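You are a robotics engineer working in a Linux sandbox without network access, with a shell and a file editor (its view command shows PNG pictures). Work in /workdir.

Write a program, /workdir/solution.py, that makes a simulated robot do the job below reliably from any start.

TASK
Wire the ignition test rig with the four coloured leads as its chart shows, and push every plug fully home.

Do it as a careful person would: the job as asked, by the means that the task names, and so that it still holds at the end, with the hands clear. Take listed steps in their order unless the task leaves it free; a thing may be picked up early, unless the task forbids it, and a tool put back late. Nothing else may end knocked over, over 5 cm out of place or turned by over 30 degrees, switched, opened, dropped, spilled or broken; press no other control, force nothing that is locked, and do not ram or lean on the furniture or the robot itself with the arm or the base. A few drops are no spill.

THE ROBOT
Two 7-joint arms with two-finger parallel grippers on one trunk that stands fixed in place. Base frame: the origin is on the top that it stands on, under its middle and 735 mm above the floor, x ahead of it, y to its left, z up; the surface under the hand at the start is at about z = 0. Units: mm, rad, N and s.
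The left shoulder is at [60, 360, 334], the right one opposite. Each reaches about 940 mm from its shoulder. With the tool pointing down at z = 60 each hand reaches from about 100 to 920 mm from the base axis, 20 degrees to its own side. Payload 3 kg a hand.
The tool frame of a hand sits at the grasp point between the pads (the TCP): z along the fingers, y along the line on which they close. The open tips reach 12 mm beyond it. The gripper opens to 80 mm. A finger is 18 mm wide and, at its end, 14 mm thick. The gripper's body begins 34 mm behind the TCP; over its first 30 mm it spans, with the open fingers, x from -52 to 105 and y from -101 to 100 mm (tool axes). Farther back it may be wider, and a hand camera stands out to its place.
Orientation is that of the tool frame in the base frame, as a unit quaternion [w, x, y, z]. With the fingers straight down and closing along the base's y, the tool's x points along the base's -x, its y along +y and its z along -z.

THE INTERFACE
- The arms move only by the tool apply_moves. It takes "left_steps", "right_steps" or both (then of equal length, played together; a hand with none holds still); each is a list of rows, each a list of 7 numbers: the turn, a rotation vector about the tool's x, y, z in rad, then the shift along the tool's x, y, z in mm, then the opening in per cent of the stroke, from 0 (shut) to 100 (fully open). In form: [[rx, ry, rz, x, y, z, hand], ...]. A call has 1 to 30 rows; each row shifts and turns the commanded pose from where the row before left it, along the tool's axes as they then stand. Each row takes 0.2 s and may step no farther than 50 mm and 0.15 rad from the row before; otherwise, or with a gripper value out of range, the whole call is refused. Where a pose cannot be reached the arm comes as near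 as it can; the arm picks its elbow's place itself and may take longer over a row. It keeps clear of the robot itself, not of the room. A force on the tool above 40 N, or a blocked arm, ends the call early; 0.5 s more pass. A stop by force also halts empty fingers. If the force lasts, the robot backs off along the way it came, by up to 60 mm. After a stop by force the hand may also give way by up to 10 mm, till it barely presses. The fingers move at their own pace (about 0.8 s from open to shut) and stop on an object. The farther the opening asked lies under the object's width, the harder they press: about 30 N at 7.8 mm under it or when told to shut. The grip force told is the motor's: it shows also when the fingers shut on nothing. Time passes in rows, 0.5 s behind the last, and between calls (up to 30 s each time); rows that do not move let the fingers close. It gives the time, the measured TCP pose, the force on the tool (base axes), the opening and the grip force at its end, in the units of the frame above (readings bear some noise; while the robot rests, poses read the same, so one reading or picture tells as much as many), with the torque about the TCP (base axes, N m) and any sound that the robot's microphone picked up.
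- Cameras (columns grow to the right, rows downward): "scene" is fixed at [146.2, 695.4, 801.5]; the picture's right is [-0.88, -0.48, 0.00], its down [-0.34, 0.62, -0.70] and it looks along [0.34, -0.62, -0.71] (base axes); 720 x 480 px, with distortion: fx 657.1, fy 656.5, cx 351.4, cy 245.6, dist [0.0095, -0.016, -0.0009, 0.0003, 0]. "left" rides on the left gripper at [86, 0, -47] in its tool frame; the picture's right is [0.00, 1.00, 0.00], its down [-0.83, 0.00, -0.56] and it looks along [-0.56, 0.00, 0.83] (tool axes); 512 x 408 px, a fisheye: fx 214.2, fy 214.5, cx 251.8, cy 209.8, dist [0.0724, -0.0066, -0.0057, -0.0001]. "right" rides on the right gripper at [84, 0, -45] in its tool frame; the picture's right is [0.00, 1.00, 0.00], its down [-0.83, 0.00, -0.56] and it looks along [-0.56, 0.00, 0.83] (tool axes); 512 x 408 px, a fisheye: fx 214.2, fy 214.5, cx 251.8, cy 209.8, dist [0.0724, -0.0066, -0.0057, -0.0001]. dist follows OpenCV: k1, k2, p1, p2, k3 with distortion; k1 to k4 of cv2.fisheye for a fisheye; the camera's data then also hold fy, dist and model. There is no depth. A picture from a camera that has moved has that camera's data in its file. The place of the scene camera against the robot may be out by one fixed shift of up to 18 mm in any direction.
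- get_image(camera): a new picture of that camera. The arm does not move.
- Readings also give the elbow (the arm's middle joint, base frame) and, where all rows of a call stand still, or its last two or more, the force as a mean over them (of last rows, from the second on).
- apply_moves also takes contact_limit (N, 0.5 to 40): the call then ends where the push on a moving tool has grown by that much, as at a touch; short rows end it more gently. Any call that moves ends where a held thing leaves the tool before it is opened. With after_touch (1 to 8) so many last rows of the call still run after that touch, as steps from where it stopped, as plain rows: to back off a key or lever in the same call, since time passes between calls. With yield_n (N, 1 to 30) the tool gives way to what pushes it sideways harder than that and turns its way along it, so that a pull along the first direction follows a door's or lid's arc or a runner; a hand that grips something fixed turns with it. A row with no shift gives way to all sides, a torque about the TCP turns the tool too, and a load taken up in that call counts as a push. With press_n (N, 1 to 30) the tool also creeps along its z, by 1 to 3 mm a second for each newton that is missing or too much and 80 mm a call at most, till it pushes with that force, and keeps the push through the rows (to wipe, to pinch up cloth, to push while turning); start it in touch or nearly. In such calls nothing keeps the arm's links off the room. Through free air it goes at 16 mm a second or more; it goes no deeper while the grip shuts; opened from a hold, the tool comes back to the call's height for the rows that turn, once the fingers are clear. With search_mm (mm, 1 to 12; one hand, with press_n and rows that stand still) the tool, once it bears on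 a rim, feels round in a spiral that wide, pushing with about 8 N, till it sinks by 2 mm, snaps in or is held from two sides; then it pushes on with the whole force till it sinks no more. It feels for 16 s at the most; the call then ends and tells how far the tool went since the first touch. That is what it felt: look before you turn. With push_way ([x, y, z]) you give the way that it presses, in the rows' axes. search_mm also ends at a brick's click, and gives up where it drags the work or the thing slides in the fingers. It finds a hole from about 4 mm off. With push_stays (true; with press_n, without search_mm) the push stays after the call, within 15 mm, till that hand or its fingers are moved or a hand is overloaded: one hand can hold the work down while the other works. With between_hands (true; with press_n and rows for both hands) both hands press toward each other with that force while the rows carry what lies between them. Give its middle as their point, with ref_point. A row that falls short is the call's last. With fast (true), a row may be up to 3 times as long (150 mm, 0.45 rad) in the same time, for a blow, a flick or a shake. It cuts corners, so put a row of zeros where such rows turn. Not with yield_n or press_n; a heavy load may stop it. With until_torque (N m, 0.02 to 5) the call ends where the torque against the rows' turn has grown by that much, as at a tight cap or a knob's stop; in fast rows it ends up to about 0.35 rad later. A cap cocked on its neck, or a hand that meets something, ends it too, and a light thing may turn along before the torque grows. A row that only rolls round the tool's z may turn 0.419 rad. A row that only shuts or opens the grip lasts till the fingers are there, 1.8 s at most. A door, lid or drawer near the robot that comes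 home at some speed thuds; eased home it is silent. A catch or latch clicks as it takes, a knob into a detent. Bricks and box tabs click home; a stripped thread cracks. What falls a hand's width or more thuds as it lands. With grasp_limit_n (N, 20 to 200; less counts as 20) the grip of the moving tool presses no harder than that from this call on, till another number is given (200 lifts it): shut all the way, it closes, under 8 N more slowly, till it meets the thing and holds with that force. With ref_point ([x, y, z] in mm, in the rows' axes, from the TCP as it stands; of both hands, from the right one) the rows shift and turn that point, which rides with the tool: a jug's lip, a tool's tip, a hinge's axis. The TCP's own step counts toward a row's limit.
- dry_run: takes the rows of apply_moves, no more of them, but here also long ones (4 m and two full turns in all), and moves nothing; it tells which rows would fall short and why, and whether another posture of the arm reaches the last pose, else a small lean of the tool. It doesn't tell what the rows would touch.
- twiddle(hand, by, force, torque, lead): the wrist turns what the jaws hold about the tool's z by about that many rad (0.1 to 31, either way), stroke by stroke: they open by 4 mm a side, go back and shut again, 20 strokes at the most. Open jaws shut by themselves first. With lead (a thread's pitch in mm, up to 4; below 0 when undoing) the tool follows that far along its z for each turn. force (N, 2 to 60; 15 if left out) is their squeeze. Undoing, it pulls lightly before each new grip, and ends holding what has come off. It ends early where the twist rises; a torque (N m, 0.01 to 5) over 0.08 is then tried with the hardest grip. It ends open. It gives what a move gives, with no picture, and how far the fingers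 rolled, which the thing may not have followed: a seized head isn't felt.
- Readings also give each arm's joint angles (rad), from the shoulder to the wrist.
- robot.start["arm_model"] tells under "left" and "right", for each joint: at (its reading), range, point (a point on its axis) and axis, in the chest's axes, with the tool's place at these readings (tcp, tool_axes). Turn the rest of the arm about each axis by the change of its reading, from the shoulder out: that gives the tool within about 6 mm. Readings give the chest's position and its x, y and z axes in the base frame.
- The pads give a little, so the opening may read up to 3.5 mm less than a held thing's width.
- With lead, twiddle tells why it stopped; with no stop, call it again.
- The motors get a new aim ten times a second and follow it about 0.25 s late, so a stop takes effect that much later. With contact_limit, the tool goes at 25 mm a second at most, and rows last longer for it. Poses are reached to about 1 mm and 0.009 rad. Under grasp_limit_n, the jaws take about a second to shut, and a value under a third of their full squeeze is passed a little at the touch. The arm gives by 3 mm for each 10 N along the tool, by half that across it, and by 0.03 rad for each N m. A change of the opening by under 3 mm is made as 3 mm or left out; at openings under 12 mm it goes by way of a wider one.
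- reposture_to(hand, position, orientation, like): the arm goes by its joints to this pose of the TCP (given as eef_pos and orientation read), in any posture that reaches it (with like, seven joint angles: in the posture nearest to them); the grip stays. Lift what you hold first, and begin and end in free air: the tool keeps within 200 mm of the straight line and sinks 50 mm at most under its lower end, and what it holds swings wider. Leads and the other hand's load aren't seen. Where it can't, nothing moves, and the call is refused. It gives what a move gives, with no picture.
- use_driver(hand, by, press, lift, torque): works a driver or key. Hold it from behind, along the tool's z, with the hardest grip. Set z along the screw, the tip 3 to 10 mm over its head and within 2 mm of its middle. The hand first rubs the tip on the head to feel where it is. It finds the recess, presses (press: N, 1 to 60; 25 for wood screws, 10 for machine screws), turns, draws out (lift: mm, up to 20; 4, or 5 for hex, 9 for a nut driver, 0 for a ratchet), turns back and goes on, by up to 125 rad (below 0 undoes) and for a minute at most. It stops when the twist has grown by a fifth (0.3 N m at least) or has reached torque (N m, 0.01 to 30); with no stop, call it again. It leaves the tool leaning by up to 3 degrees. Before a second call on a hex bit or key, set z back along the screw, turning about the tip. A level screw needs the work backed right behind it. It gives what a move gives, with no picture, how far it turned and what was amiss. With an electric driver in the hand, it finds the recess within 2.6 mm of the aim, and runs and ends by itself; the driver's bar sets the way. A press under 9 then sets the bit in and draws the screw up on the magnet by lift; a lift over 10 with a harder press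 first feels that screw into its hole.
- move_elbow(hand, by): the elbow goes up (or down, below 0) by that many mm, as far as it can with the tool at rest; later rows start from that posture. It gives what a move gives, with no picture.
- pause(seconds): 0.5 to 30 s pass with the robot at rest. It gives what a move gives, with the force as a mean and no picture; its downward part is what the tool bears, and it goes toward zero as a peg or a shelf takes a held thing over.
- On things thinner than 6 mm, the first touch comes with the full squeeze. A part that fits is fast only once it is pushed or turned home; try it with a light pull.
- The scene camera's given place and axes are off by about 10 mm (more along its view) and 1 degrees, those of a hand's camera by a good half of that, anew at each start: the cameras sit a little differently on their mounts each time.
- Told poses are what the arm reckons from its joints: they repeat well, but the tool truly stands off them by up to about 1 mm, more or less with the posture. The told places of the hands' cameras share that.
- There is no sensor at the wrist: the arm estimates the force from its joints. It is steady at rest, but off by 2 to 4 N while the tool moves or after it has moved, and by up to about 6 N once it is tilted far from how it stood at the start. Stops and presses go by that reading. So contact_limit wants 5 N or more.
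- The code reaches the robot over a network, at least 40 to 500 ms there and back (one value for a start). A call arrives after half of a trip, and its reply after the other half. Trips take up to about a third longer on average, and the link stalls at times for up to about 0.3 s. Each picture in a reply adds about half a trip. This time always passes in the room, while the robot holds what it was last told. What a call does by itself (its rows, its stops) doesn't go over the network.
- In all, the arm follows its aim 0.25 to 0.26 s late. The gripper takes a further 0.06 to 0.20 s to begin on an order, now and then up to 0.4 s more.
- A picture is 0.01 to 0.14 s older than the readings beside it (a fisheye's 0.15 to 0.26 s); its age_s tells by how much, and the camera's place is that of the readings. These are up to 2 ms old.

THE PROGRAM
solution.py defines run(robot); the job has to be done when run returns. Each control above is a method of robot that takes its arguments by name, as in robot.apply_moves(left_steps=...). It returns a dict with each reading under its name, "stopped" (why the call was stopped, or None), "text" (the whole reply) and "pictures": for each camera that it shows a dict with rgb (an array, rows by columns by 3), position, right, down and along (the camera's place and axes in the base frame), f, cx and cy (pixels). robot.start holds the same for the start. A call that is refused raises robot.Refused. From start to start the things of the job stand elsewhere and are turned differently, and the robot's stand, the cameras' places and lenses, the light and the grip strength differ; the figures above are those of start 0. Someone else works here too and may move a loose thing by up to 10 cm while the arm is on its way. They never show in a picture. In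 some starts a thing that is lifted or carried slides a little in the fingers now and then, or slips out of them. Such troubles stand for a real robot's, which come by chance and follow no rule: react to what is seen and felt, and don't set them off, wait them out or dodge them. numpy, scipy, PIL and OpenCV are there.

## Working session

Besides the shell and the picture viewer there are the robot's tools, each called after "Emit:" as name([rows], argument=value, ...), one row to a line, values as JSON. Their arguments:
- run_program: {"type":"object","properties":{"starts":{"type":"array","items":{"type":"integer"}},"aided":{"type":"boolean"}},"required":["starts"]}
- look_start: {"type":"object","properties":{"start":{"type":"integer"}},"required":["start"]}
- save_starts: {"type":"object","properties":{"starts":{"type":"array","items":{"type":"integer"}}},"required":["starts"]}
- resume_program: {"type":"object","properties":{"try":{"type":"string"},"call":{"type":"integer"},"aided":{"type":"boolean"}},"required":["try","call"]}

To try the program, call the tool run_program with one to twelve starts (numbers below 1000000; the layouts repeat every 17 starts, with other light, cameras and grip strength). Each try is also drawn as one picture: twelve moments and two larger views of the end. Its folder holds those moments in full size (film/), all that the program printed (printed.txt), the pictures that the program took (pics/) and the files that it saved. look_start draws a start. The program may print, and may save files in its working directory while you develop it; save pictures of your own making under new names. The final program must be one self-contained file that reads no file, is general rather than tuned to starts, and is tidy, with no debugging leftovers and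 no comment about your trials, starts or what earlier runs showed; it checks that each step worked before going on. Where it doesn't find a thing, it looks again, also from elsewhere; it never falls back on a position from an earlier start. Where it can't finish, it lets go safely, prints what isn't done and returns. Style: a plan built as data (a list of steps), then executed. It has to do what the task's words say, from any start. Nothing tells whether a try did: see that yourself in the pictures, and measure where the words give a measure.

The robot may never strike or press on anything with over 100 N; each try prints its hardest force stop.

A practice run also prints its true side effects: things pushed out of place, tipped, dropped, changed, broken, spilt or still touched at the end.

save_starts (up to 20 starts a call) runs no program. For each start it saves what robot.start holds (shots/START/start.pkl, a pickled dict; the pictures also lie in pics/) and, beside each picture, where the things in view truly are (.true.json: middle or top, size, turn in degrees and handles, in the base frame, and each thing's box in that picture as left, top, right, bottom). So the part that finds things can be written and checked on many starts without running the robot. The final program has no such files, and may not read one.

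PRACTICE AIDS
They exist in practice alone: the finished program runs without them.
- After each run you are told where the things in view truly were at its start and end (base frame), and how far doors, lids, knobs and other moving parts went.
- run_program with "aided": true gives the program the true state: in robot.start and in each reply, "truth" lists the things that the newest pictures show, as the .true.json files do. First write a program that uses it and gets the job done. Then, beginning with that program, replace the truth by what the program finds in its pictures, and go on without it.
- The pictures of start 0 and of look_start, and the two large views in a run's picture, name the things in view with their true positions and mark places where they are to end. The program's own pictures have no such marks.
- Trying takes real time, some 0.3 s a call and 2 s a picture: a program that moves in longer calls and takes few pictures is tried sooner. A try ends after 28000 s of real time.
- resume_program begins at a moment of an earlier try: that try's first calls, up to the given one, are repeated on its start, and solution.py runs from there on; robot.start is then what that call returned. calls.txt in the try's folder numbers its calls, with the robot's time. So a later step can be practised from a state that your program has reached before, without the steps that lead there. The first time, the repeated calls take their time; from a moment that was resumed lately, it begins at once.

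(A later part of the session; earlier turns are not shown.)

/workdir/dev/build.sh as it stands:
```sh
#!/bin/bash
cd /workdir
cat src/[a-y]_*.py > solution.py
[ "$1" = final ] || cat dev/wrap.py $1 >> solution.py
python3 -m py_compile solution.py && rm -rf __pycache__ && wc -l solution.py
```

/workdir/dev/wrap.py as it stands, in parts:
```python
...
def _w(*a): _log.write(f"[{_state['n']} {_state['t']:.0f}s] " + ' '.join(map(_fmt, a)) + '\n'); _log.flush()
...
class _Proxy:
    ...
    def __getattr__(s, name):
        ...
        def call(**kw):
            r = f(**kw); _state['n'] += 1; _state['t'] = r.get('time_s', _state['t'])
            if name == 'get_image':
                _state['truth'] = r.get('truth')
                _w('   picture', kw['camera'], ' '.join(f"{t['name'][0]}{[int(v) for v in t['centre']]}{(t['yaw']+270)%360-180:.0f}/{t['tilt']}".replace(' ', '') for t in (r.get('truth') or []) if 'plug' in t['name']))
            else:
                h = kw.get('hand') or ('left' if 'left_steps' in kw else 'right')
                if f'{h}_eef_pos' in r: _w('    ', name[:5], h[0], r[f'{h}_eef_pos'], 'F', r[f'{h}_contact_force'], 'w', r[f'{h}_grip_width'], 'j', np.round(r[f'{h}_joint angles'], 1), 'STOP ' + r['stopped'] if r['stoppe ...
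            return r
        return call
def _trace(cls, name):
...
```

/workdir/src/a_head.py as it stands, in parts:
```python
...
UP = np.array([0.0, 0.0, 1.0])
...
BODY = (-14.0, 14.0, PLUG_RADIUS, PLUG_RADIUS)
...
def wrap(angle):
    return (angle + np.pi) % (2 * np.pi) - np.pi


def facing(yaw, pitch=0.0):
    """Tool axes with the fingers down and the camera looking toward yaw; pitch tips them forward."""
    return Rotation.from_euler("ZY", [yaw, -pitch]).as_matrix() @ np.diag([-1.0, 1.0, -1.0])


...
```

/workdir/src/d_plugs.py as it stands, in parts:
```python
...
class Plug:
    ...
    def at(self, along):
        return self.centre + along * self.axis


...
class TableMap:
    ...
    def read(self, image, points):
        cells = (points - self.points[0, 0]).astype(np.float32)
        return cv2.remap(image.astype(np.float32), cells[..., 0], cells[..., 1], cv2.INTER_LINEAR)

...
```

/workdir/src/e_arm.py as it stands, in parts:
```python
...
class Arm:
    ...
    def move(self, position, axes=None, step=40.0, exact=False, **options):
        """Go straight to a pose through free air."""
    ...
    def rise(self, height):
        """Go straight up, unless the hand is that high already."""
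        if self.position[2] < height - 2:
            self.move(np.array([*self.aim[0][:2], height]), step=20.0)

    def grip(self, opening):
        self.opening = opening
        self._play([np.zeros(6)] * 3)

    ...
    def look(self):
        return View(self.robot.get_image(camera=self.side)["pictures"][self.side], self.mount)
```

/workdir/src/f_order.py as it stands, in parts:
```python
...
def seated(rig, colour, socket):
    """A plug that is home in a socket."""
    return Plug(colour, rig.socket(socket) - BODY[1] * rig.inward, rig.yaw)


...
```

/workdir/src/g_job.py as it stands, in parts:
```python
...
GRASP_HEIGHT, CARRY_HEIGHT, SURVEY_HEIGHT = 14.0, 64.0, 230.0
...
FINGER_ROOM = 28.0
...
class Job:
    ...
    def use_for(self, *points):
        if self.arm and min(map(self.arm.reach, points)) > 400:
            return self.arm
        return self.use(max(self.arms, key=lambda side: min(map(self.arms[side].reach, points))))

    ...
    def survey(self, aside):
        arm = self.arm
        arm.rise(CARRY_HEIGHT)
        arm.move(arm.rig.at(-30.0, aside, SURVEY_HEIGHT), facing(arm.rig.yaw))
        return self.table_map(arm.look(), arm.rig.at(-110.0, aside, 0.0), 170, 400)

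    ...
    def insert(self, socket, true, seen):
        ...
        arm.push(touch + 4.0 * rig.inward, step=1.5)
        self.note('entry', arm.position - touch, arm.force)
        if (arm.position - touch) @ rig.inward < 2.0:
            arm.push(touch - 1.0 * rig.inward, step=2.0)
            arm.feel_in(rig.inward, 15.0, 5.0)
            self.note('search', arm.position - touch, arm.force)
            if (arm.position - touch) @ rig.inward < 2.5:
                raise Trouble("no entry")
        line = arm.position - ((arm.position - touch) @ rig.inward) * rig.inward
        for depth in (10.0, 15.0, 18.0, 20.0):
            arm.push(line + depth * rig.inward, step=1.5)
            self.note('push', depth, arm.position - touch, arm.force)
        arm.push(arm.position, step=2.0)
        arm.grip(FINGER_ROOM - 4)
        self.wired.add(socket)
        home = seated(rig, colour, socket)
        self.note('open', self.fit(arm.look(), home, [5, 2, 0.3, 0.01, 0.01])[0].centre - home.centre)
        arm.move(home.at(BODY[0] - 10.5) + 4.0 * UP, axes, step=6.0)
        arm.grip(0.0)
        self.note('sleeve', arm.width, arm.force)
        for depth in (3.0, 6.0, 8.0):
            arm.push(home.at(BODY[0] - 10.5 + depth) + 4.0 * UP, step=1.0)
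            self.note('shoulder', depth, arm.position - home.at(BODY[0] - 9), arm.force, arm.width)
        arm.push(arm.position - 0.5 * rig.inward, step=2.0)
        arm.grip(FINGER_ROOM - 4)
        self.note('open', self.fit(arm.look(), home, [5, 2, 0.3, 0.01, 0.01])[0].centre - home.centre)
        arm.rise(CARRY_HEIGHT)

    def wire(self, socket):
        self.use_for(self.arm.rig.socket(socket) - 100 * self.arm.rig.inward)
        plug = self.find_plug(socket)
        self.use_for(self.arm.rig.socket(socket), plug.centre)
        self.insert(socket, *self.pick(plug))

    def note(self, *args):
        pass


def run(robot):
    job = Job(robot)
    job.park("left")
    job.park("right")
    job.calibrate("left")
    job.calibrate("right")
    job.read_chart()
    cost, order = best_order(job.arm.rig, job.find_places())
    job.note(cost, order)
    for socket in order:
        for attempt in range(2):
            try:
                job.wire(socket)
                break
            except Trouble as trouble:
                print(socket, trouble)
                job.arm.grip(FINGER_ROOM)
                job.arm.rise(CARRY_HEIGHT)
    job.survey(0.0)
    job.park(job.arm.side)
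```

```bash
cd /workdir && python3 - <<'E'
s=open('src/g_job.py').read()
a=s.index("        line = arm.position - ((arm.position - touch)")
b=s.index("    def wire(self")
s=s[:a]+'''        line = arm.position - ((arm.position - touch) @ rig.inward) * rig.inward
        arm.push(line + 19.0 * rig.inward, step=1.5)
        short = max(0.0, 15.0 - (arm.position - touch) @ rig.inward)
        self.note('push', arm.position - touch, arm.force)
        arm.push(arm.position + 1.0 * rig.inward, step=2.0)
        arm.grip(FINGER_ROOM - 4)
        self.wired.add(socket)
        home = seated(rig, colour, socket)
        shoulder = line + axes @ ends[1] + (BODY[0] - BODY[1] - 10.0) * rig.inward + 3.0 * UP
        arm.move(shoulder - (short + 2.0) * rig.inward, axes, step=6.0)
        arm.grip(0.0)
        self.note('sleeve', arm.width, arm.force)
        rest = arm.force
        for _ in range(6):
            push = (rest - arm.force) @ rig.inward
            if push > 28:
                break
            arm.push(arm.aim[0] + min(8.0, (31 - push) / 2.8) * rig.inward, step=1.5)
            self.note('shoulder', arm.position - shoulder, arm.force - rest, arm.width)
        arm.push(arm.position + 1.0 * rig.inward, step=2.0)
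        arm.grip(FINGER_ROOM - 4)
        arm.rise(CARRY_HEIGHT)

'''+s[b:]
s=s.replace("    job.survey(0.0)\n","""    job.survey(0.0)
    for aside in (160, 0, -160):
        job.use_for(job.arm.rig.at(0, aside, 0))
        job.arm.move(job.arm.rig.at(50.0, aside, 120.0), facing(job.arm.rig.yaw))
        job.arm.look()
""")
open('src/g_job.py','w').write(s)
s=open('dev/wrap.py').read()
s=s.replace("""            return r
        return call""","""                extra = [l for l in r['text'].split('\\n') if not l.startswith(('left_', 'right_', 'chest', 'time_s', 'stopped', 'truth'))]
                if extra: _w('     TEXT', ' | '.join(extra)[:200])
            return r
        return call""")
open('dev/wrap.py','w').write(s)
E
dev/build.sh
```

```text
819 solution.py
```

Emit:
run_program(starts=[1,2,3,4,6,11], aided=true)

```text
start 1: the program ran to its end; ended at 436 s after 271 calls; force stops 0; side effects: none; picture: runs/007_start1/film.png
truly, at the start (base frame, mm): yellow patch lead middle [252.0, 209.0, 3.0]; yellow plug middle [337.0, 265.0, 6.0], turned -77.0 degrees; yellow plug middle [353.0, 195.0, 6.0], turned -77.0 degrees; red patch lead middle [251.0, 89.0, 3.0]; red plug middle [347.0, 123.0, 6.0], turned -91.0 degrees; red plug middle [345.0, 51.0, 6.0], turned -91.0 degrees; blue patch lead middle [231.0, -51.0, 3.0]; blue plug middle [317.0, 2.0, 6.0], turned -79.0 degrees; blue plug middle [331.0, -68.0, 6.0], turned -79.0 degrees; green patch lead middle [255.0, -166.0, 3.0]; green plug middle [351.0, -132.0, 6.0], turned -91.0 degrees; green plug middle [350.0, -204.0, 6.0], turned -91.0 degrees
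truly, at the end (base frame, mm): yellow patch lead middle [311.0, 230.0, 14.0]; yellow plug middle [404.0, 275.0, 30.0], turned -90.0 degrees; yellow plug middle [404.0, 182.0, 30.0], turned -91.0 degrees; red patch lead middle [313.0, 72.0, 14.0]; red plug middle [404.0, 140.0, 30.0], turned -90.0 degrees; red plug middle [404.0, 2.0, 29.0], turned -90.0 degrees; blue patch lead middle [313.0, 29.0, 16.0]; blue plug middle [404.0, 98.0, 30.0], turned -90.0 degrees; blue plug middle [404.0, -40.0, 30.0], turned -90.0 degrees; green patch lead middle [310.0, -134.0, 14.0]; green plug middle [404.0, -82.0, 30.0], turned -90.0 degrees; green plug middle [402.0, -185.0, 30.0], turned -89.0 degrees

start 2: the program ran to its end; ended at 480 s after 290 calls; force stops 0; side effects: none; picture: runs/007_start2/film.png
truly, at the start (base frame, mm): yellow patch lead middle [242.0, 297.0, 3.0]; yellow plug middle [341.0, 278.0, 6.0], turned -121.0 degrees; yellow plug middle [304.0, 216.0, 6.0], turned -121.0 degrees; red patch lead middle [253.0, 167.0, 3.0]; red plug middle [353.0, 151.0, 6.0], turned -120.0 degrees; red plug middle [318.0, 88.0, 6.0], turned -120.0 degrees; blue patch lead middle [268.0, -105.0, 3.0]; blue plug middle [367.0, -84.0, 6.0], turned -99.0 degrees; blue plug middle [356.0, -155.0, 6.0], turned -98.0 degrees; green patch lead middle [232.0, -143.0, 4.0]; green plug middle [331.0, -119.0, 6.0], turned -96.0 degrees; green plug middle [322.0, -191.0, 6.0], turned -97.0 degrees
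truly, at the end (base frame, mm): yellow patch lead middle [311.0, 229.0, 14.0]; yellow plug middle [404.0, 275.0, 30.0], turned -90.0 degrees; yellow plug middle [404.0, 182.0, 30.0], turned -91.0 degrees; red patch lead middle [303.0, 92.0, 8.0]; red plug middle [404.0, 140.0, 30.0], turned -90.0 degrees; red plug middle [383.0, 5.0, 6.0], turned -115.0 degrees; blue patch lead middle [325.0, 2.0, 23.0]; blue plug middle [397.0, 98.0, 29.0], turned -89.0 degrees; blue plug middle [404.0, -40.0, 29.0], turned -88.0 degrees; green patch lead middle [311.0, -134.0, 14.0]; green plug middle [403.0, -82.0, 30.0], turned -90.0 degrees; green plug middle [404.0, -185.0, 30.0], turned -89.0 degrees
1 the right hand didn't get to [302. 212.  64.]: stopped in row 5 (right hand): the held thing left the tool; the commanded pose is now the measured one

start 3: the program ran to its end; ended at 412 s after 264 calls; force stops 0; side effects: none; picture: runs/007_start3/film.png
truly, at the start (base frame, mm): yellow patch lead middle [270.0, 149.0, 4.0]; yellow plug middle [332.0, 229.0, 6.0], turned -59.0 degrees; yellow plug middle [369.0, 168.0, 6.0], turned -59.0 degrees; red patch lead middle [257.0, 100.0, 3.0]; red plug middle [358.0, 84.0, 6.0], turned -118.0 degrees; red plug middle [322.0, 22.0, 6.0], turned -120.0 degrees; blue patch lead middle [278.0, -58.0, 3.0]; blue plug middle [374.0, -27.0, 6.0], turned -93.0 degrees; blue plug middle [370.0, -99.0, 6.0], turned -93.0 degrees; green patch lead middle [250.0, -276.0, 3.0]; green plug middle [335.0, -221.0, 6.0], turned -78.0 degrees; green plug middle [350.0, -291.0, 6.0], turned -78.0 degrees
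truly, at the end (base frame, mm): yellow patch lead middle [319.0, 153.0, 17.0]; yellow plug middle [404.0, 225.0, 30.0], turned -90.0 degrees; yellow plug middle [404.0, 132.0, 30.0], turned -90.0 degrees; red patch lead middle [315.0, 30.0, 14.0]; red plug middle [404.0, 90.0, 30.0], turned -90.0 degrees; red plug middle [404.0, -48.0, 30.0], turned -90.0 degrees; blue patch lead middle [296.0, -64.0, 9.0]; blue plug middle [374.0, -27.0, 6.0], turned -93.0 degrees; blue plug middle [404.0, -90.0, 30.0], turned -90.0 degrees; green patch lead middle [311.0, -184.0, 14.0]; green plug middle [404.0, -132.0, 30.0], turned -90.0 degrees; green plug middle [403.0, -236.0, 30.0], turned -89.0 degrees
3 the right hand didn't get to [370. -27.  22.]: stopped in row 3 (right hand): the force on the tool changed by as much as was asked; the commanded pose now lies on the row's line, as far along as the tool got
3 the right hand didn't get to [370. -27.  22.]: stopped in row 2 (right hand): the force on the tool changed by as much as was asked; the commanded pose now lies on the row's line, as far along as the tool got

start 4: the program ran to its end; ended at 459 s after 272 calls; force stops 0; side effects: none; picture: runs/007_start4/film.png
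truly, at the start (base frame, mm): yellow patch lead middle [270.0, 283.0, 3.0]; yellow plug middle [369.0, 263.0, 6.0], turned -122.0 degrees; yellow plug middle [330.0, 202.0, 6.0], turned -122.0 degrees; red patch lead middle [228.0, 110.0, 3.0]; red plug middle [325.0, 143.0, 6.0], turned -92.0 degrees; red plug middle [322.0, 71.0, 6.0], turned -92.0 degrees; blue patch lead middle [233.0, -66.0, 3.0]; blue plug middle [315.0, -5.0, 6.0], turned -74.0 degrees; blue plug middle [333.0, -75.0, 6.0], turned -73.0 degrees; green plug middle [320.0, -136.0, 6.0], turned -102.0 degrees; green plug middle [307.0, -205.0, 6.0], turned -103.0 degrees
truly, at the end (base frame, mm): yellow patch lead middle [309.0, 228.0, 14.0]; yellow plug middle [400.0, 275.0, 30.0], turned -90.0 degrees; yellow plug middle [404.0, 182.0, 30.0], turned -91.0 degrees; red patch lead middle [309.0, 71.0, 14.0]; red plug middle [399.0, 140.0, 30.0], turned -90.0 degrees; red plug middle [400.0, 2.0, 30.0], turned -90.0 degrees; blue patch lead middle [309.0, 27.0, 15.0]; blue plug middle [397.0, 97.0, 29.0], turned -89.0 degrees; blue plug middle [402.0, -40.0, 29.0], turned -89.0 degrees; green patch lead middle [309.0, -135.0, 14.0]; green plug middle [400.0, -82.0, 30.0], turned -90.0 degrees; green plug middle [404.0, -185.0, 30.0], turned -89.0 degrees

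start 6: the program crashed; ended at 419 s after 212 calls; force stops 5, the hardest at 63 N; side effects: red patch is still touched; picture: runs/007_start6/film.png
truly, at the start (base frame, mm): yellow patch lead middle [203.0, 219.0, 3.0]; yellow plug middle [297.0, 258.0, 6.0], turned -88.0 degrees; yellow plug middle [299.0, 186.0, 6.0], turned -88.0 degrees; red patch lead middle [180.0, 124.0, 3.0]; red plug middle [281.0, 138.0, 6.0], turned -103.0 degrees; red plug middle [264.0, 68.0, 6.0], turned -103.0 degrees; blue patch lead middle [205.0, -88.0, 3.0]; blue plug middle [271.0, -11.0, 6.0], turned -61.0 degrees; blue plug middle [306.0, -75.0, 6.0], turned -61.0 degrees; green patch lead middle [200.0, -202.0, 3.0]; green plug middle [284.0, -144.0, 6.0], turned -76.0 degrees; green plug middle [301.0, -214.0, 6.0], turned -76.0 degrees
truly, at the end (base frame, mm): yellow patch lead middle [259.0, 228.0, 14.0]; yellow plug middle [349.0, 275.0, 30.0], turned -91.0 degrees; yellow plug middle [354.0, 182.0, 30.0], turned -91.0 degrees; red patch lead middle [319.0, 45.0, 85.0]; red plug middle [354.0, 139.0, 30.0], turned -88.0 degrees; red plug middle [354.0, 2.0, 31.0], turned -89.0 degrees; blue patch lead middle [293.0, 28.0, 65.0]; blue plug middle [354.0, -40.0, 30.0], turned 90.0 degrees; blue plug middle [354.0, 98.0, 30.0], turned -90.0 degrees; green patch lead middle [200.0, -202.0, 3.0]; green plug middle [284.0, -144.0, 6.0], turned -76.0 degrees; green plug middle [301.0, -214.0, 6.0], turned -76.0 degrees
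6 the left hand didn't get to [336. -82. 230.]: stopped in row 4 (left hand): the force on the tool passed its limit at 59 N (the readings are from after the stop); the commanded pose is now the measured one
6 the left hand didn't get to [336. -82. 230.]: stopped in row 3 (left hand): the force on the tool passed its limit at 52 N (the readings are from after the stop); the commanded pose is now the measured one
7 the left hand didn't get to [ 335. -105.  230.]: stopped in row 3 (left hand): the force on the tool passed its limit at 52 N (the readings are from after the stop); the commanded pose is now the measured one
7 the left hand didn't get to [ 335. -105.  230.]: stopped in row 3 (left hand): the force on the tool passed its limit at 55 N (the readings are from after the stop); the commanded pose is now the measured one
Traceback (most recent call last):
  File "solution.py", line 818, in run
    try: _run(_Proxy(robot))
         ~~~~^^^^^^^^^^^^^^^
  File "solution.py", line 765, in run
    job.survey(0.0)
    ~~~~~~~~~~^^^^^
  File "solution.py", line 806, in g
    try: r = f(self, *a, **k)
             ~^^^^^^^^^^^^^^^
  File "solution.py", line 627, in survey
    arm.move(arm.rig.at(-30.0, aside, SURVEY_HEIGHT), facing(arm.rig.yaw))
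    ~~~~~~~~^^^^^^^^^^^^^^^^^^^^^^^^^^^^^^^^^^^^^^^^^^^^^^^^^^^^^^^^^^^^^^
  File "solution.py", line 484, in move
    raise Trouble(f"the {self.side} hand didn't get to {position.round()}: {stopped or 'out of reach'}")
<run_path>.Trouble: the left hand didn't get to [336.  45. 230.]: stopped in row 3 (left hand): the force on the tool passed its limit at 63 N (the readings are from after the stop); the commanded pose is now the measured one

start 11: the program ran to its end; ended at 490 s after 245 calls; force stops 0; side effects: none; picture: runs/007_start11/film.png
truly, at the start (base frame, mm): yellow patch lead middle [220.0, 166.0, 3.0]; yellow plug middle [318.0, 195.0, 6.0], turned -94.0 degrees; yellow plug middle [312.0, 124.0, 6.0], turned -94.0 degrees; red patch lead middle [269.0, 44.0, 3.0]; red plug middle [367.0, 70.0, 6.0], turned -96.0 degrees; red plug middle [359.0, -2.0, 6.0], turned -96.0 degrees; blue patch lead middle [270.0, -113.0, 4.0]; blue plug middle [371.0, -113.0, 6.0], turned -110.0 degrees; blue plug middle [346.0, -180.0, 6.0], turned -110.0 degrees; green patch lead middle [198.0, -138.0, 3.0]; green plug middle [300.0, -136.0, 6.0], turned -110.0 degrees; green plug middle [276.0, -204.0, 6.0], turned -110.0 degrees
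truly, at the end (base frame, mm): yellow patch lead middle [311.0, 129.0, 14.0]; yellow plug middle [404.0, 175.0, 30.0], turned -90.0 degrees; yellow plug middle [404.0, 82.0, 30.0], turned -91.0 degrees; red patch lead middle [313.0, -29.0, 14.0]; red plug middle [404.0, 40.0, 30.0], turned -90.0 degrees; red plug middle [403.0, -98.0, 30.0], turned -90.0 degrees; blue patch lead middle [301.0, -44.0, 29.0]; blue plug middle [376.0, -98.0, 6.0], turned 62.0 degrees; blue plug middle [400.0, -2.0, 30.0], turned -89.0 degrees; green patch lead middle [307.0, -235.0, 14.0]; green plug middle [400.0, -182.0, 30.0], turned -90.0 degrees; green plug middle [400.0, -285.0, 30.0], turned -89.0 degrees
5 no loose blue plug shows
5 no loose blue plug shows
```

```bash
cd /workdir; grep -E "note (entry|push|sle|sho|sea)|!|> wire|STOP|TEXT" runs/007_start4/log.txt | cut -c1-150; grep -h TEXT runs/007*/log.txt | cut -d' ' -f3- | sort | uniq -c | sort -rn | head
```

```text
[1 3s]      TEXT left joints allow a turn about the tool's z of: [4.887, -3.491]
[2 6s]      TEXT right joints allow a turn about the tool's z of: [3.491, -4.887]
[3 9s]      TEXT left joints allow a turn about the tool's z of: [4.538, -1.047]
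[5 13s]      TEXT left joints allow a turn about the tool's z of: [5.585, -0.175]
[7 15s]      TEXT left joints allow a turn about the tool's z of: [5.934, -0.175]
[9 19s]      TEXT left joints allow a turn about the tool's z of: [4.712, -2.618]
[11 21s]      TEXT left joints allow a turn about the tool's z of: [5.236, -1.92]
[13 24s]      TEXT left joints allow a turn about the tool's z of: [5.236, -1.047]
[14 28s]      TEXT left joints allow a turn about the tool's z of: [4.887, -3.491]
[15 32s]      TEXT right joints allow a turn about the tool's z of: [1.047, -4.538]
[17 35s]      TEXT right joints allow a turn about the tool's z of: [0.175, -5.585]
[19 37s]      TEXT right joints allow a turn about the tool's z of: [2.269, -4.712]
[21 41s]      TEXT right joints allow a turn about the tool's z of: [0.873, -5.934]
[23 43s]      TEXT right joints allow a turn about the tool's z of: [1.745, -5.236]
[25 46s]      TEXT right joints allow a turn about the tool's z of: [0.175, -5.585]
[27 49s]      TEXT right joints allow a turn about the tool's z of: [1.047, -5.236]
[28 49s] > wire 0
[29 52s]      TEXT right joints allow a turn about the tool's z of: [1.047, -5.236]
[31 55s]      TEXT right joints allow a turn about the tool's z of: [1.396, -5.236]
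[33 58s]      TEXT right joints allow a turn about the tool's z of: [0.873, -5.76]
[34 59s]      TEXT right joints allow a turn about the tool's z of: [0.698, -5.76]
[36 62s]      TEXT right joints allow a turn about the tool's z of: [0.698, -5.76]
[37 64s]      TEXT right joints allow a turn about the tool's z of: [0.698, -5.76]
[38 65s]      TEXT right joints allow a turn about the tool's z of: [0.698, -5.76]
[40 67s]      TEXT right joints allow a turn about the tool's z of: [0.873, -5.76]
[41 69s]      TEXT right joints allow a turn about the tool's z of: [1.396, -5.236]
[42 71s]      TEXT right joints allow a turn about the tool's z of: [1.396, -5.236]
[44 73s]      TEXT right joints allow a turn about the tool's z of: [1.396, -5.236]
[45 75s]      TEXT right joints allow a turn about the tool's z of: [1.222, -5.236]
[46 77s]      TEXT right joints allow a turn about the tool's z of: [1.222, -5.236]
[46 77s]   note entry [3.3  0.28 0.1 ] [-2.8  2.4  0.7]
[47 80s]      TEXT right joints allow a turn about the tool's z of: [1.222, -5.236]
[47 80s]   note push [10.9   0.48  0.1 ] [-18.8  -3.2   3.6]
[48 82s]      TEXT right joints allow a turn about the tool's z of: [1.222, -5.236]
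[49 84s]      TEXT right joints allow a turn about the tool's z of: [1.222, -5.236]
[50 86s]      TEXT right joints allow a turn about the tool's z of: [1.222, -5.236]
[51 87s]      TEXT right joints allow a turn about the tool's z of: [1.222, -5.236]
[51 87s]   note sleeve 5.70 [-1.9 -0.3  0.7]
[52 90s]      TEXT right joints allow a turn about the tool's z of: [1.222, -5.236]
[52 90s]   note shoulder [-6.47  1.06 -1.5 ] [-15.6  -1.1   1.3] 5.70
[53 91s]      TEXT right joints allow a turn about the tool's z of: [1.222, -5.236]
[53 91s]   note shoulder [-6.17  1.66 -1.4 ] [-26.2  -5.3   3.9] 5.70
[54 93s]      TEXT right joints allow a turn about the tool's z of: [1.222, -5.236]
[54 93s]   note shoulder [-6.17  1.76 -1.5 ] [-28.8  -5.6   4.6] 5.70
[55 96s]      TEXT right joints allow a turn about the tool's z of: [1.222, -5.236]
[56 97s]      TEXT right joints allow a turn about the tool's z of: [1.222, -5.236]
[57 98s]      TEXT right joints allow a turn about the tool's z of: [1.396, -5.236]
[57 98s] > wire 2
[58 101s]      TEXT right joints allow a turn about the tool's z of: [1.047, -5.236]
[60 103s]      TEXT right joints allow a turn about the tool's z of: [1.571, -5.236]
[62 105s]      TEXT right joints allow a turn about the tool's z of: [1.571, -5.411]
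[63 107s]      TEXT right joints allow a turn about the tool's z of: [1.571, -5.411]
[65 109s]      TEXT right joints allow a turn about the tool's z of: [1.571, -5.411]
[66 111s]      TEXT right joints allow a turn about the tool's z of: [1.571, -5.411]
[67 113s]      TEXT right joints allow a turn about the tool's z of: [1.571, -5.411]
[69 115s]      TEXT right joints allow a turn about the tool's z of: [1.571, -5.411]
[70 116s]      TEXT right joints allow a turn about the tool's z of: [1.571, -5.411]
[71 118s]      TEXT right joints allow a turn about the tool's z of: [1.571, -5.411]
[73 121s]      TEXT right joints allow a turn about the tool's z of: [1.571, -5.236]
[74 122s]      TEXT right joints allow a turn about the tool's z of: [1.571, -5.236]
[75 124s]      TEXT right joints allow a turn about the tool's z of: [1.571, -5.236]
[75 124s]   note entry [ 3.46  0.18 -0.38] [-4.5  1.  -0.7]
[76 127s]      TEXT right joints allow a turn about the tool's z of: [1.745, -5.236]
[76 127s]   note push [10.36  0.38 -0.08] [-25.1  -4.2   5.6]
[77 129s]      TEXT right joints allow a turn about the tool's z of: [1.745, -5.236]
[78 131s]      TEXT right joints allow a turn about the tool's z of: [1.571, -5.236]
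[79 133s]      TEXT right joints allow a turn about the tool's z of: [1.571, -5.411]
[80 135s]      TEXT right joints allow a turn about the tool's z of: [1.571, -5.411]
[80 135s]   note sleeve 6.20 [-0.6  0.2  0.6]
[81 137s]      TEXT right joints allow a turn about the tool's z of: [1.571, -5.236]
[81 137s]   note shoulder [-5.37  0.91 -0.22] [-16.2  -0.1   0.3] 6.20
[82 139s]      TEXT right joints allow a turn about the tool's z of: [1.571, -5.236]
[82 139s]   note shoulder [-5.27  1.21 -0.52] [-28.9  -4.9   3.6] 6.20
[83 141s]      TEXT right joints allow a turn about the tool's z of: [1.571, -5.411]
[84 143s]      TEXT right joints allow a turn about the tool's z of: [1.571, -5.411]
[85 144s]      TEXT right joints allow a turn about the tool's z of: [1.571, -5.411]
[85 144s] > wire 1
[86 146s]      TEXT right joints allow a turn about the tool's z of: [1.047, -5.236]
[88 149s]      TEXT right joints allow a turn about the tool's z of: [1.571, -5.236]
[90 151s]      TEXT right joints allow a turn about the tool's z of: [1.047, -5.76]
[91 153s]      TEXT right joints allow a turn about the tool's z of: [1.047, -5.76]
[93 155s]      TEXT right joints allow a turn about the tool's z of: [1.047, -5.76]
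[94 157s]      TEXT right joints allow a turn about the tool's z of: [1.047, -5.76]
[95 159s]      TEXT right joints allow a turn about the tool's z of: [1.047, -5.76]
[97 160s]      TEXT right joints allow a turn about the tool's z of: [1.047, -5.76]
[98 162s]      TEXT right joints allow a turn about the tool's z of: [1.571, -5.411]
[99 164s]      TEXT right joints allow a turn about the tool's z of: [1.571, -5.411]
[101 166s]      TEXT right joints allow a turn about the tool's z of: [1.571, -5.236]
[102 168s]      TEXT right joints allow a turn about the tool's z of: [1.571, -5.236]
[103 170s]      TEXT right joints allow a turn about the tool's z of: [1.571, -5.236]
[103 170s]   note entry [ 3.4   0.17 -0.02] [-3.1  1.6  0.2]
[104 173s]      TEXT right joints allow a turn about the tool's z of: [1.571, -5.236] | heard: snap
[104 173s]   note push [15.3   0.17 -0.02] [-12.3  -0.9   2.7]
[105 175s]      TEXT right joints allow a turn about the tool's z of: [1.571, -5.236]
[106 177s]      TEXT right joints allow a turn about the tool's z of: [1.571, -5.236]
[107 179s]      TEXT right joints allow a turn about the tool's z of: [1.571, -5.236]
[108 180s]      TEXT right joints allow a turn about the tool's z of: [1.571, -5.236]
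[108 180s]   note sleeve 6.20 [-0.6  0.5  0.4]
[109 182s]      TEXT right joints allow a turn about the tool's z of: [1.571, -5.236]
[109 182s]   note shoulder [-1.    0.29  0.22] [-16.3  -1.2   3.2] 6.20
[110 184s]      TEXT right joints allow a turn about the tool's z of: [1.571, -5.236]
[110 184s]   note shoulder [-0.7   1.29 -0.38] [-27.8  -5.2   5.4] 6.20
[111 186s]      TEXT right joints allow a turn about the tool's z of: [1.571, -5.236]
[111 186s]   note shoulder [-0.7   1.19 -0.38] [-28.   -3.4   3.6] 6.20
[112 187s]      TEXT right joints allow a turn about the tool's z of: [1.571, -5.236]
[112 187s]   note shoulder [ 0.2   0.79 -0.48] [-29.8  -3.3   4.3] 6.50
[113 189s]      TEXT right joints allow a turn about the tool's z of: [1.571, -5.236]
[114 191s]      TEXT right joints allow a turn about the tool's z of: [1.571, -5.236]
[115 192s]      TEXT right joints allow a turn about the tool's z of: [1.571, -5.236]
[115 192s] > wire 4
[116 195s]      TEXT right joints allow a turn about the tool's z of: [1.222, -4.363]
[118 197s]      TEXT right joints allow a turn about the tool's z of: [1.047, -5.236]
[120 199s]      TEXT right joints allow a turn about the tool's z of: [1.396, -5.76]
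[121 201s]      TEXT right joints allow a turn about the tool's z of: [1.571, -5.76]
[123 203s]      TEXT right joints allow a turn about the tool's z of: [1.571, -5.76]
[124 205s]      TEXT right joints allow a turn about the tool's z of: [1.571, -5.76]
[125 207s]      TEXT right joints allow a turn about the tool's z of: [1.571, -5.76]
[127 209s]      TEXT right joints allow a turn about the tool's z of: [1.571, -5.76]
[128 210s]      TEXT right joints allow a turn about the tool's z of: [1.92, -5.236]
[129 213s]      TEXT right joints allow a turn about the tool's z of: [1.92, -5.411]
[131 215s]      TEXT right joints allow a turn about the tool's z of: [1.92, -5.236]
[132 216s]      TEXT right joints allow a turn about the tool's z of: [1.92, -5.236]
[133 218s]      TEXT right joints allow a turn about the tool's z of: [1.92, -5.236]
[133 218s]   note entry [3.22 0.56 0.25] [-3.1  2.1  1. ]
[134 222s]      TEXT right joints allow a turn about the tool's z of: [1.92, -5.236]
[134 222s]   note push [11.02  0.46 -0.55] [-23.9  -3.1   8.2]
[135 224s]      TEXT right joints allow a turn about the tool's z of: [1.92, -5.236]
[136 226s]      TEXT right joints allow a turn about the tool's z of: [1.92, -5.236]
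[137 228s]      TEXT right joints allow a turn about the tool's z of: [1.92, -5.236]
[138 229s]      TEXT right joints allow a turn about the tool's z of: [1.92, -5.236]
[138 229s]   note sleeve 5.90 [-0.6  0.3  1. ]
[139 231s]      TEXT right joints allow a turn about the tool's z of: [1.92, -5.236]
[139 231s]   note shoulder [-5.46  0.24 -0.35] [-19.1  -2.8   5. ] 5.90
[140 233s]      TEXT right joints allow a turn about the tool's z of: [1.92, -5.236]
[140 233s]   note shoulder [-5.06  0.14 -0.65] [-27.6  -2.4   7.2] 5.90
[141 234s]      TEXT right joints allow a turn about the tool's z of: [1.92, -5.236]
[141 234s]   note shoulder [-3.86  0.14 -1.35] [-26.9  -1.8   6.3] 6.50
[142 236s]      TEXT right joints allow a turn about the tool's z of: [1.92, -5.236]
[142 236s]   note shoulder [-2.96  0.24 -1.45] [-31.6  -2.7   7.2] 6.50
[143 238s]      TEXT right joints allow a turn about the tool's z of: [1.92, -5.236]
[144 240s]      TEXT right joints allow a turn about the tool's z of: [1.92, -5.236]
[145 241s]      TEXT right joints allow a turn about the tool's z of: [1.92, -5.236]
[145 241s] > wire 3
[146 243s]      TEXT right joints allow a turn about the tool's z of: [1.047, -5.236]
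[148 246s]      TEXT right joints allow a turn about the tool's z of: [1.222, -5.236]
[150 248s]      TEXT right joints allow a turn about the tool's z of: [1.396, -5.061]
[151 250s]      TEXT right joints allow a turn about the tool's z of: [2.269, -5.236]
[153 252s]      TEXT right joints allow a turn about the tool's z of: [2.269, -5.236]
[154 254s]      apply r (311.50, -6.60, 15.80) F (-0.60, -0.40, 2.90) w 27.50 j [ 0.6  0.4  0.2  2.5 -0.5  0.2  1.1] STOP stopped in row 6 (right hand
[154 254s]      TEXT right joints allow a turn about the tool's z of: [2.269, -5.236]
[155 256s]      TEXT right joints allow a turn about the tool's z of: [2.269, -5.236]
[157 258s]      TEXT right joints allow a turn about the tool's z of: [2.269, -5.061]
[158 260s]      TEXT right joints allow a turn about the tool's z of: [1.745, -5.411]
[159 262s]      TEXT right joints allow a turn about the tool's z of: [1.745, -5.411]
[161 264s]      TEXT right joints allow a turn about the tool's z of: [1.745, -5.236]
[162 266s]      TEXT right joints allow a turn about the tool's z of: [1.745, -5.236]
[162 266s]   note entry [ 2.37  0.08 -0.26] [-4.3  1.4  1.4]
[163 270s]      TEXT right joints allow a turn about the tool's z of: [1.745, -5.236]
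[163 270s]   note push [10.47  0.28 -0.76] [-22.4  -3.2   6.2]
[164 271s]      TEXT right joints allow a turn about the tool's z of: [1.745, -5.236]
[165 273s]      TEXT right joints allow a turn about the tool's z of: [1.745, -5.236]
[166 275s]      TEXT right joints allow a turn about the tool's z of: [1.745, -5.411]
[167 277s]      TEXT right joints allow a turn about the tool's z of: [1.745, -5.411]
[167 277s]   note sleeve 6.50 [-1.5  1.8  0.9]
[168 279s]      TEXT right joints allow a turn about the tool's z of: [1.745, -5.411]
[168 279s]   note shoulder [-5.94  0.45 -0.94] [-14.2  -3.1   1.8] 6.50
[169 281s]      TEXT right joints allow a turn about the tool's z of: [1.745, -5.236]
[169 281s]   note shoulder [-5.64  0.65 -1.34] [-27.3  -4.4   5.1] 6.50
[170 283s]      TEXT right joints allow a turn about the tool's z of: [1.745, -5.236]
[170 283s]   note shoulder [-5.44  0.75 -1.34] [-32.   -5.6   6.3] 6.50
[171 285s]      TEXT right joints allow a turn about the tool's z of: [1.745, -5.411]
[172 286s]      TEXT right joints allow a turn about the tool's z of: [1.745, -5.411]
[173 288s]      TEXT right joints allow a turn about the tool's z of: [1.745, -5.411]
[173 288s] > wire 5
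[174 290s]      TEXT right joints allow a turn about the tool's z of: [1.396, -4.363]
[176 294s]      TEXT right joints allow a turn about the tool's z of: [3.491, -4.887]
[177 299s]      TEXT left joints allow a turn about the tool's z of: [5.236, -1.745]
[179 301s]      TEXT left joints allow a turn about the tool's z of: [4.712, -2.443]
[180 303s]      TEXT left joints allow a turn about the tool's z of: [4.712, -2.618]
[182 305s]      TEXT left joints allow a turn about the tool's z of: [4.712, -2.618]
[183 307s]      TEXT left joints allow a turn about the tool's z of: [4.712, -2.618]
[184 309s]      TEXT left joints allow a turn about the tool's z of: [4.712, -2.618]
[186 311s]      TEXT left joints allow a turn about the tool's z of: [4.712, -2.618]
[187 313s]      TEXT left joints allow a turn about the tool's z of: [5.411, -1.92]
[188 315s]      TEXT left joints allow a turn about the tool's z of: [5.411, -1.92]
[190 317s]      TEXT left joints allow a turn about the tool's z of: [5.236, -1.92]
[191 318s]      TEXT left joints allow a turn about the tool's z of: [5.236, -1.92]
[192 321s]      TEXT left joints allow a turn about the tool's z of: [5.236, -1.92]
[192 321s]   note entry [1.1  0.22 0.07] [-6.3  0.4  2.6]
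[193 322s]      TEXT left joints allow a turn about the tool's z of: [5.236, -1.92]
[194 326s]      apply l (394.00, -40.00, 38.90) F (-0.30, -0.20, 0.80) w 11.10 j [ 0.2  0.6  0.6  2.2 -0.7  0.5  1.4] STOP stopped in row 5 (left hand
[194 326s]      TEXT left joints allow a turn about the tool's z of: [5.236, -1.92] | the left tool went since the first touch: [9.2, 0.2, 1.1]
[194 326s]   note search [9.6  0.22 0.77] [-0.3 -0.2  0.8]
[195 328s]      TEXT left joints allow a turn about the tool's z of: [5.236, -1.92]
[195 328s]   note push [12.6  -0.08  0.37] [-16.    4.6   3.3]
[196 330s]      TEXT left joints allow a turn about the tool's z of: [5.236, -1.92]
[197 332s]      TEXT left joints allow a turn about the tool's z of: [5.236, -1.92]
[198 334s]      TEXT left joints allow a turn about the tool's z of: [5.411, -1.92]
[199 335s]      TEXT left joints allow a turn about the tool's z of: [5.411, -1.92]
[199 335s]   note sleeve 5.40 [ 1.3  1.5 -0.1]
[200 337s]      TEXT left joints allow a turn about the tool's z of: [5.236, -1.92]
[200 337s]   note shoulder [-4.22 -0.32 -0.47] [-18.7   2.    4.1] 5.40
[201 339s]      TEXT left joints allow a turn about the tool's z of: [5.236, -1.92]
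[201 339s]   note shoulder [-4.12 -0.92 -0.87] [-27.2   1.4   3.3] 5.40
[202 340s]      TEXT left joints allow a turn about the tool's z of: [5.236, -1.92]
[202 340s]   note shoulder [-3.02 -1.12 -1.27] [-29.    3.8   5.5] 5.70
[203 342s]      TEXT left joints allow a turn about the tool's z of: [5.411, -1.92]
[204 345s]      TEXT left joints allow a turn about the tool's z of: [5.411, -1.92]
[205 346s]      TEXT left joints allow a turn about the tool's z of: [5.236, -1.92]
[205 346s] > wire 6
[206 348s]      TEXT left joints allow a turn about the tool's z of: [5.236, -1.047]
[208 351s]      TEXT left joints allow a turn about the tool's z of: [5.411, -1.571]
[210 353s]      TEXT left joints allow a turn about the tool's z of: [5.236, -1.92]
[211 354s]      TEXT left joints allow a turn about the tool's z of: [5.236, -1.92]
[213 357s]      TEXT left joints allow a turn about the tool's z of: [5.236, -1.92]
[214 358s]      TEXT left joints allow a turn about the tool's z of: [5.236, -1.92]
[215 360s]      TEXT left joints allow a turn about the tool's z of: [5.236, -1.92]
[217 362s]      TEXT left joints allow a turn about the tool's z of: [5.236, -1.92]
[218 364s]      TEXT left joints allow a turn about the tool's z of: [5.411, -1.745]
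[219 366s]      TEXT left joints allow a turn about the tool's z of: [5.411, -1.745]
[221 368s]      TEXT left joints allow a turn about the tool's z of: [5.236, -1.745]
[222 369s]      TEXT left joints allow a turn about the tool's z of: [5.236, -1.745]
[223 372s]      TEXT left joints allow a turn about the tool's z of: [5.236, -1.745]
[223 372s]   note entry [2.83 0.56 0.13] [-2.5  2.7  0.7]
[224 375s]      TEXT left joints allow a turn about the tool's z of: [5.236, -1.745]
[224 375s]   note push [10.23  0.46  0.13] [-19.7   3.6   4.6]
[225 377s]      TEXT left joints allow a turn about the tool's z of: [5.236, -1.745]
[226 378s]      TEXT left joints allow a turn about the tool's z of: [5.236, -1.745]
[227 380s]      TEXT left joints allow a turn about the tool's z of: [5.411, -1.745]
[228 382s]      TEXT left joints allow a turn about the tool's z of: [5.411, -1.745]
[228 382s]   note sleeve 5.40 [-0.8 -1.8 -0.2]
[229 384s]      TEXT left joints allow a turn about the tool's z of: [5.411, -1.745]
[229 384s]   note shoulder [-6.38 -0.22 -0.93] [-17.1   2.7   2.2] 5.40
[230 386s]      TEXT left joints allow a turn about the tool's z of: [5.236, -1.745]
[230 386s]   note shoulder [-6.18 -0.32 -1.13] [-28.5   2.4   3.6] 5.40
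[231 388s]      TEXT left joints allow a turn about the tool's z of: [5.411, -1.745]
[232 390s]      TEXT left joints allow a turn about the tool's z of: [5.411, -1.745]
[233 391s]      TEXT left joints allow a turn about the tool's z of: [5.411, -1.745]
[233 391s] > wire 7
[234 393s]      TEXT left joints allow a turn about the tool's z of: [5.236, -0.873]
[236 396s]      TEXT left joints allow a turn about the tool's z of: [5.411, -1.396]
[238 398s]      TEXT left joints allow a turn about the tool's z of: [4.712, -2.094]
[239 400s]      TEXT left joints allow a turn about the tool's z of: [4.712, -2.094]
[241 402s]      TEXT left joints allow a turn about the tool's z of: [4.712, -2.094]
[242 404s]      TEXT left joints allow a turn about the tool's z of: [4.712, -2.094]
[243 406s]      TEXT left joints allow a turn about the tool's z of: [4.712, -2.094]
[245 408s]      TEXT left joints allow a turn about the tool's z of: [4.712, -2.094]
[246 410s]      TEXT left joints allow a turn about the tool's z of: [5.411, -1.571]
[247 412s]      TEXT left joints allow a turn about the tool's z of: [5.411, -1.571]
[249 414s]      TEXT left joints allow a turn about the tool's z of: [5.236, -1.571]
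[250 416s]      TEXT left joints allow a turn about the tool's z of: [5.236, -1.571]
[251 418s]      TEXT left joints allow a turn about the tool's z of: [5.236, -1.571]
[251 418s]   note entry [ 3.45 -0.1   0.37] [-1.3  1.   1.6]
[252 421s]      TEXT left joints allow a turn about the tool's z of: [5.236, -1.571] | heard: snap
[252 421s]   note push [14.95  0.1   0.27] [-9.9  3.5  2.7]
[253 423s]      TEXT left joints allow a turn about the tool's z of: [5.236, -1.571]
[254 424s]      TEXT left joints allow a turn about the tool's z of: [5.236, -1.571]
[255 426s]      TEXT left joints allow a turn about the tool's z of: [5.236, -1.571]
[256 428s]      TEXT left joints allow a turn about the tool's z of: [5.236, -1.571]
[256 428s]   note sleeve 5.70 [0.9 0.2 0. ]
[257 430s]      TEXT left joints allow a turn about the tool's z of: [5.236, -1.571]
[257 430s]   note shoulder [-1.07 -0.81 -1.17] [-16.4   3.8   3.1] 5.70
[258 432s]      TEXT left joints allow a turn about the tool's z of: [5.236, -1.571]
[258 432s]   note shoulder [-1.07 -1.21 -1.37] [-26.3   4.8   3.1] 5.70
[259 434s]      TEXT left joints allow a turn about the tool's z of: [5.236, -1.571]
[259 434s]   note shoulder [-1.07 -1.31 -1.47] [-28.1   4.9   3.7] 5.70
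[260 436s]      TEXT left joints allow a turn about the tool's z of: [5.236, -1.571]
[261 438s]      TEXT left joints allow a turn about the tool's z of: [5.236, -1.571]
[262 440s]      TEXT left joints allow a turn about the tool's z of: [5.236, -1.571]
[263 442s]      TEXT left joints allow a turn about the tool's z of: [4.363, -1.92]
[265 446s]      TEXT left joints allow a turn about the tool's z of: [4.887, -3.491]
[266 451s]      TEXT right joints allow a turn about the tool's z of: [1.571, -5.061]
[268 453s]      TEXT right joints allow a turn about the tool's z of: [1.92, -5.061]
[270 455s]      TEXT right joints allow a turn about the tool's z of: [1.571, -4.887]
[272 459s]      TEXT right joints allow a turn about the tool's z of: [3.491, -4.887]
     81      TEXT right joints allow a turn about the tool's z of: [1.571, -5.236]
     75      TEXT right joints allow a turn about the tool's z of: [1.745, -5.236]
     65      TEXT right joints allow a turn about the tool's z of: [1.571, -5.411]
     61      TEXT left joints allow a turn about the tool's z of: [5.236, -1.92]
     58      TEXT left joints allow a turn about the tool's z of: [5.236, -1.571]
     53      TEXT left joints allow a turn about the tool's z of: [5.236, -1.745]
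     51      TEXT right joints allow a turn about the tool's z of: [1.92, -5.236]
     48      TEXT right joints allow a turn about the tool's z of: [1.222, -5.236]
     45      TEXT left joints allow a turn about the tool's z of: [5.411, -1.745]
     30      TEXT right joints allow a turn about the tool's z of: [1.396, -5.236]
```

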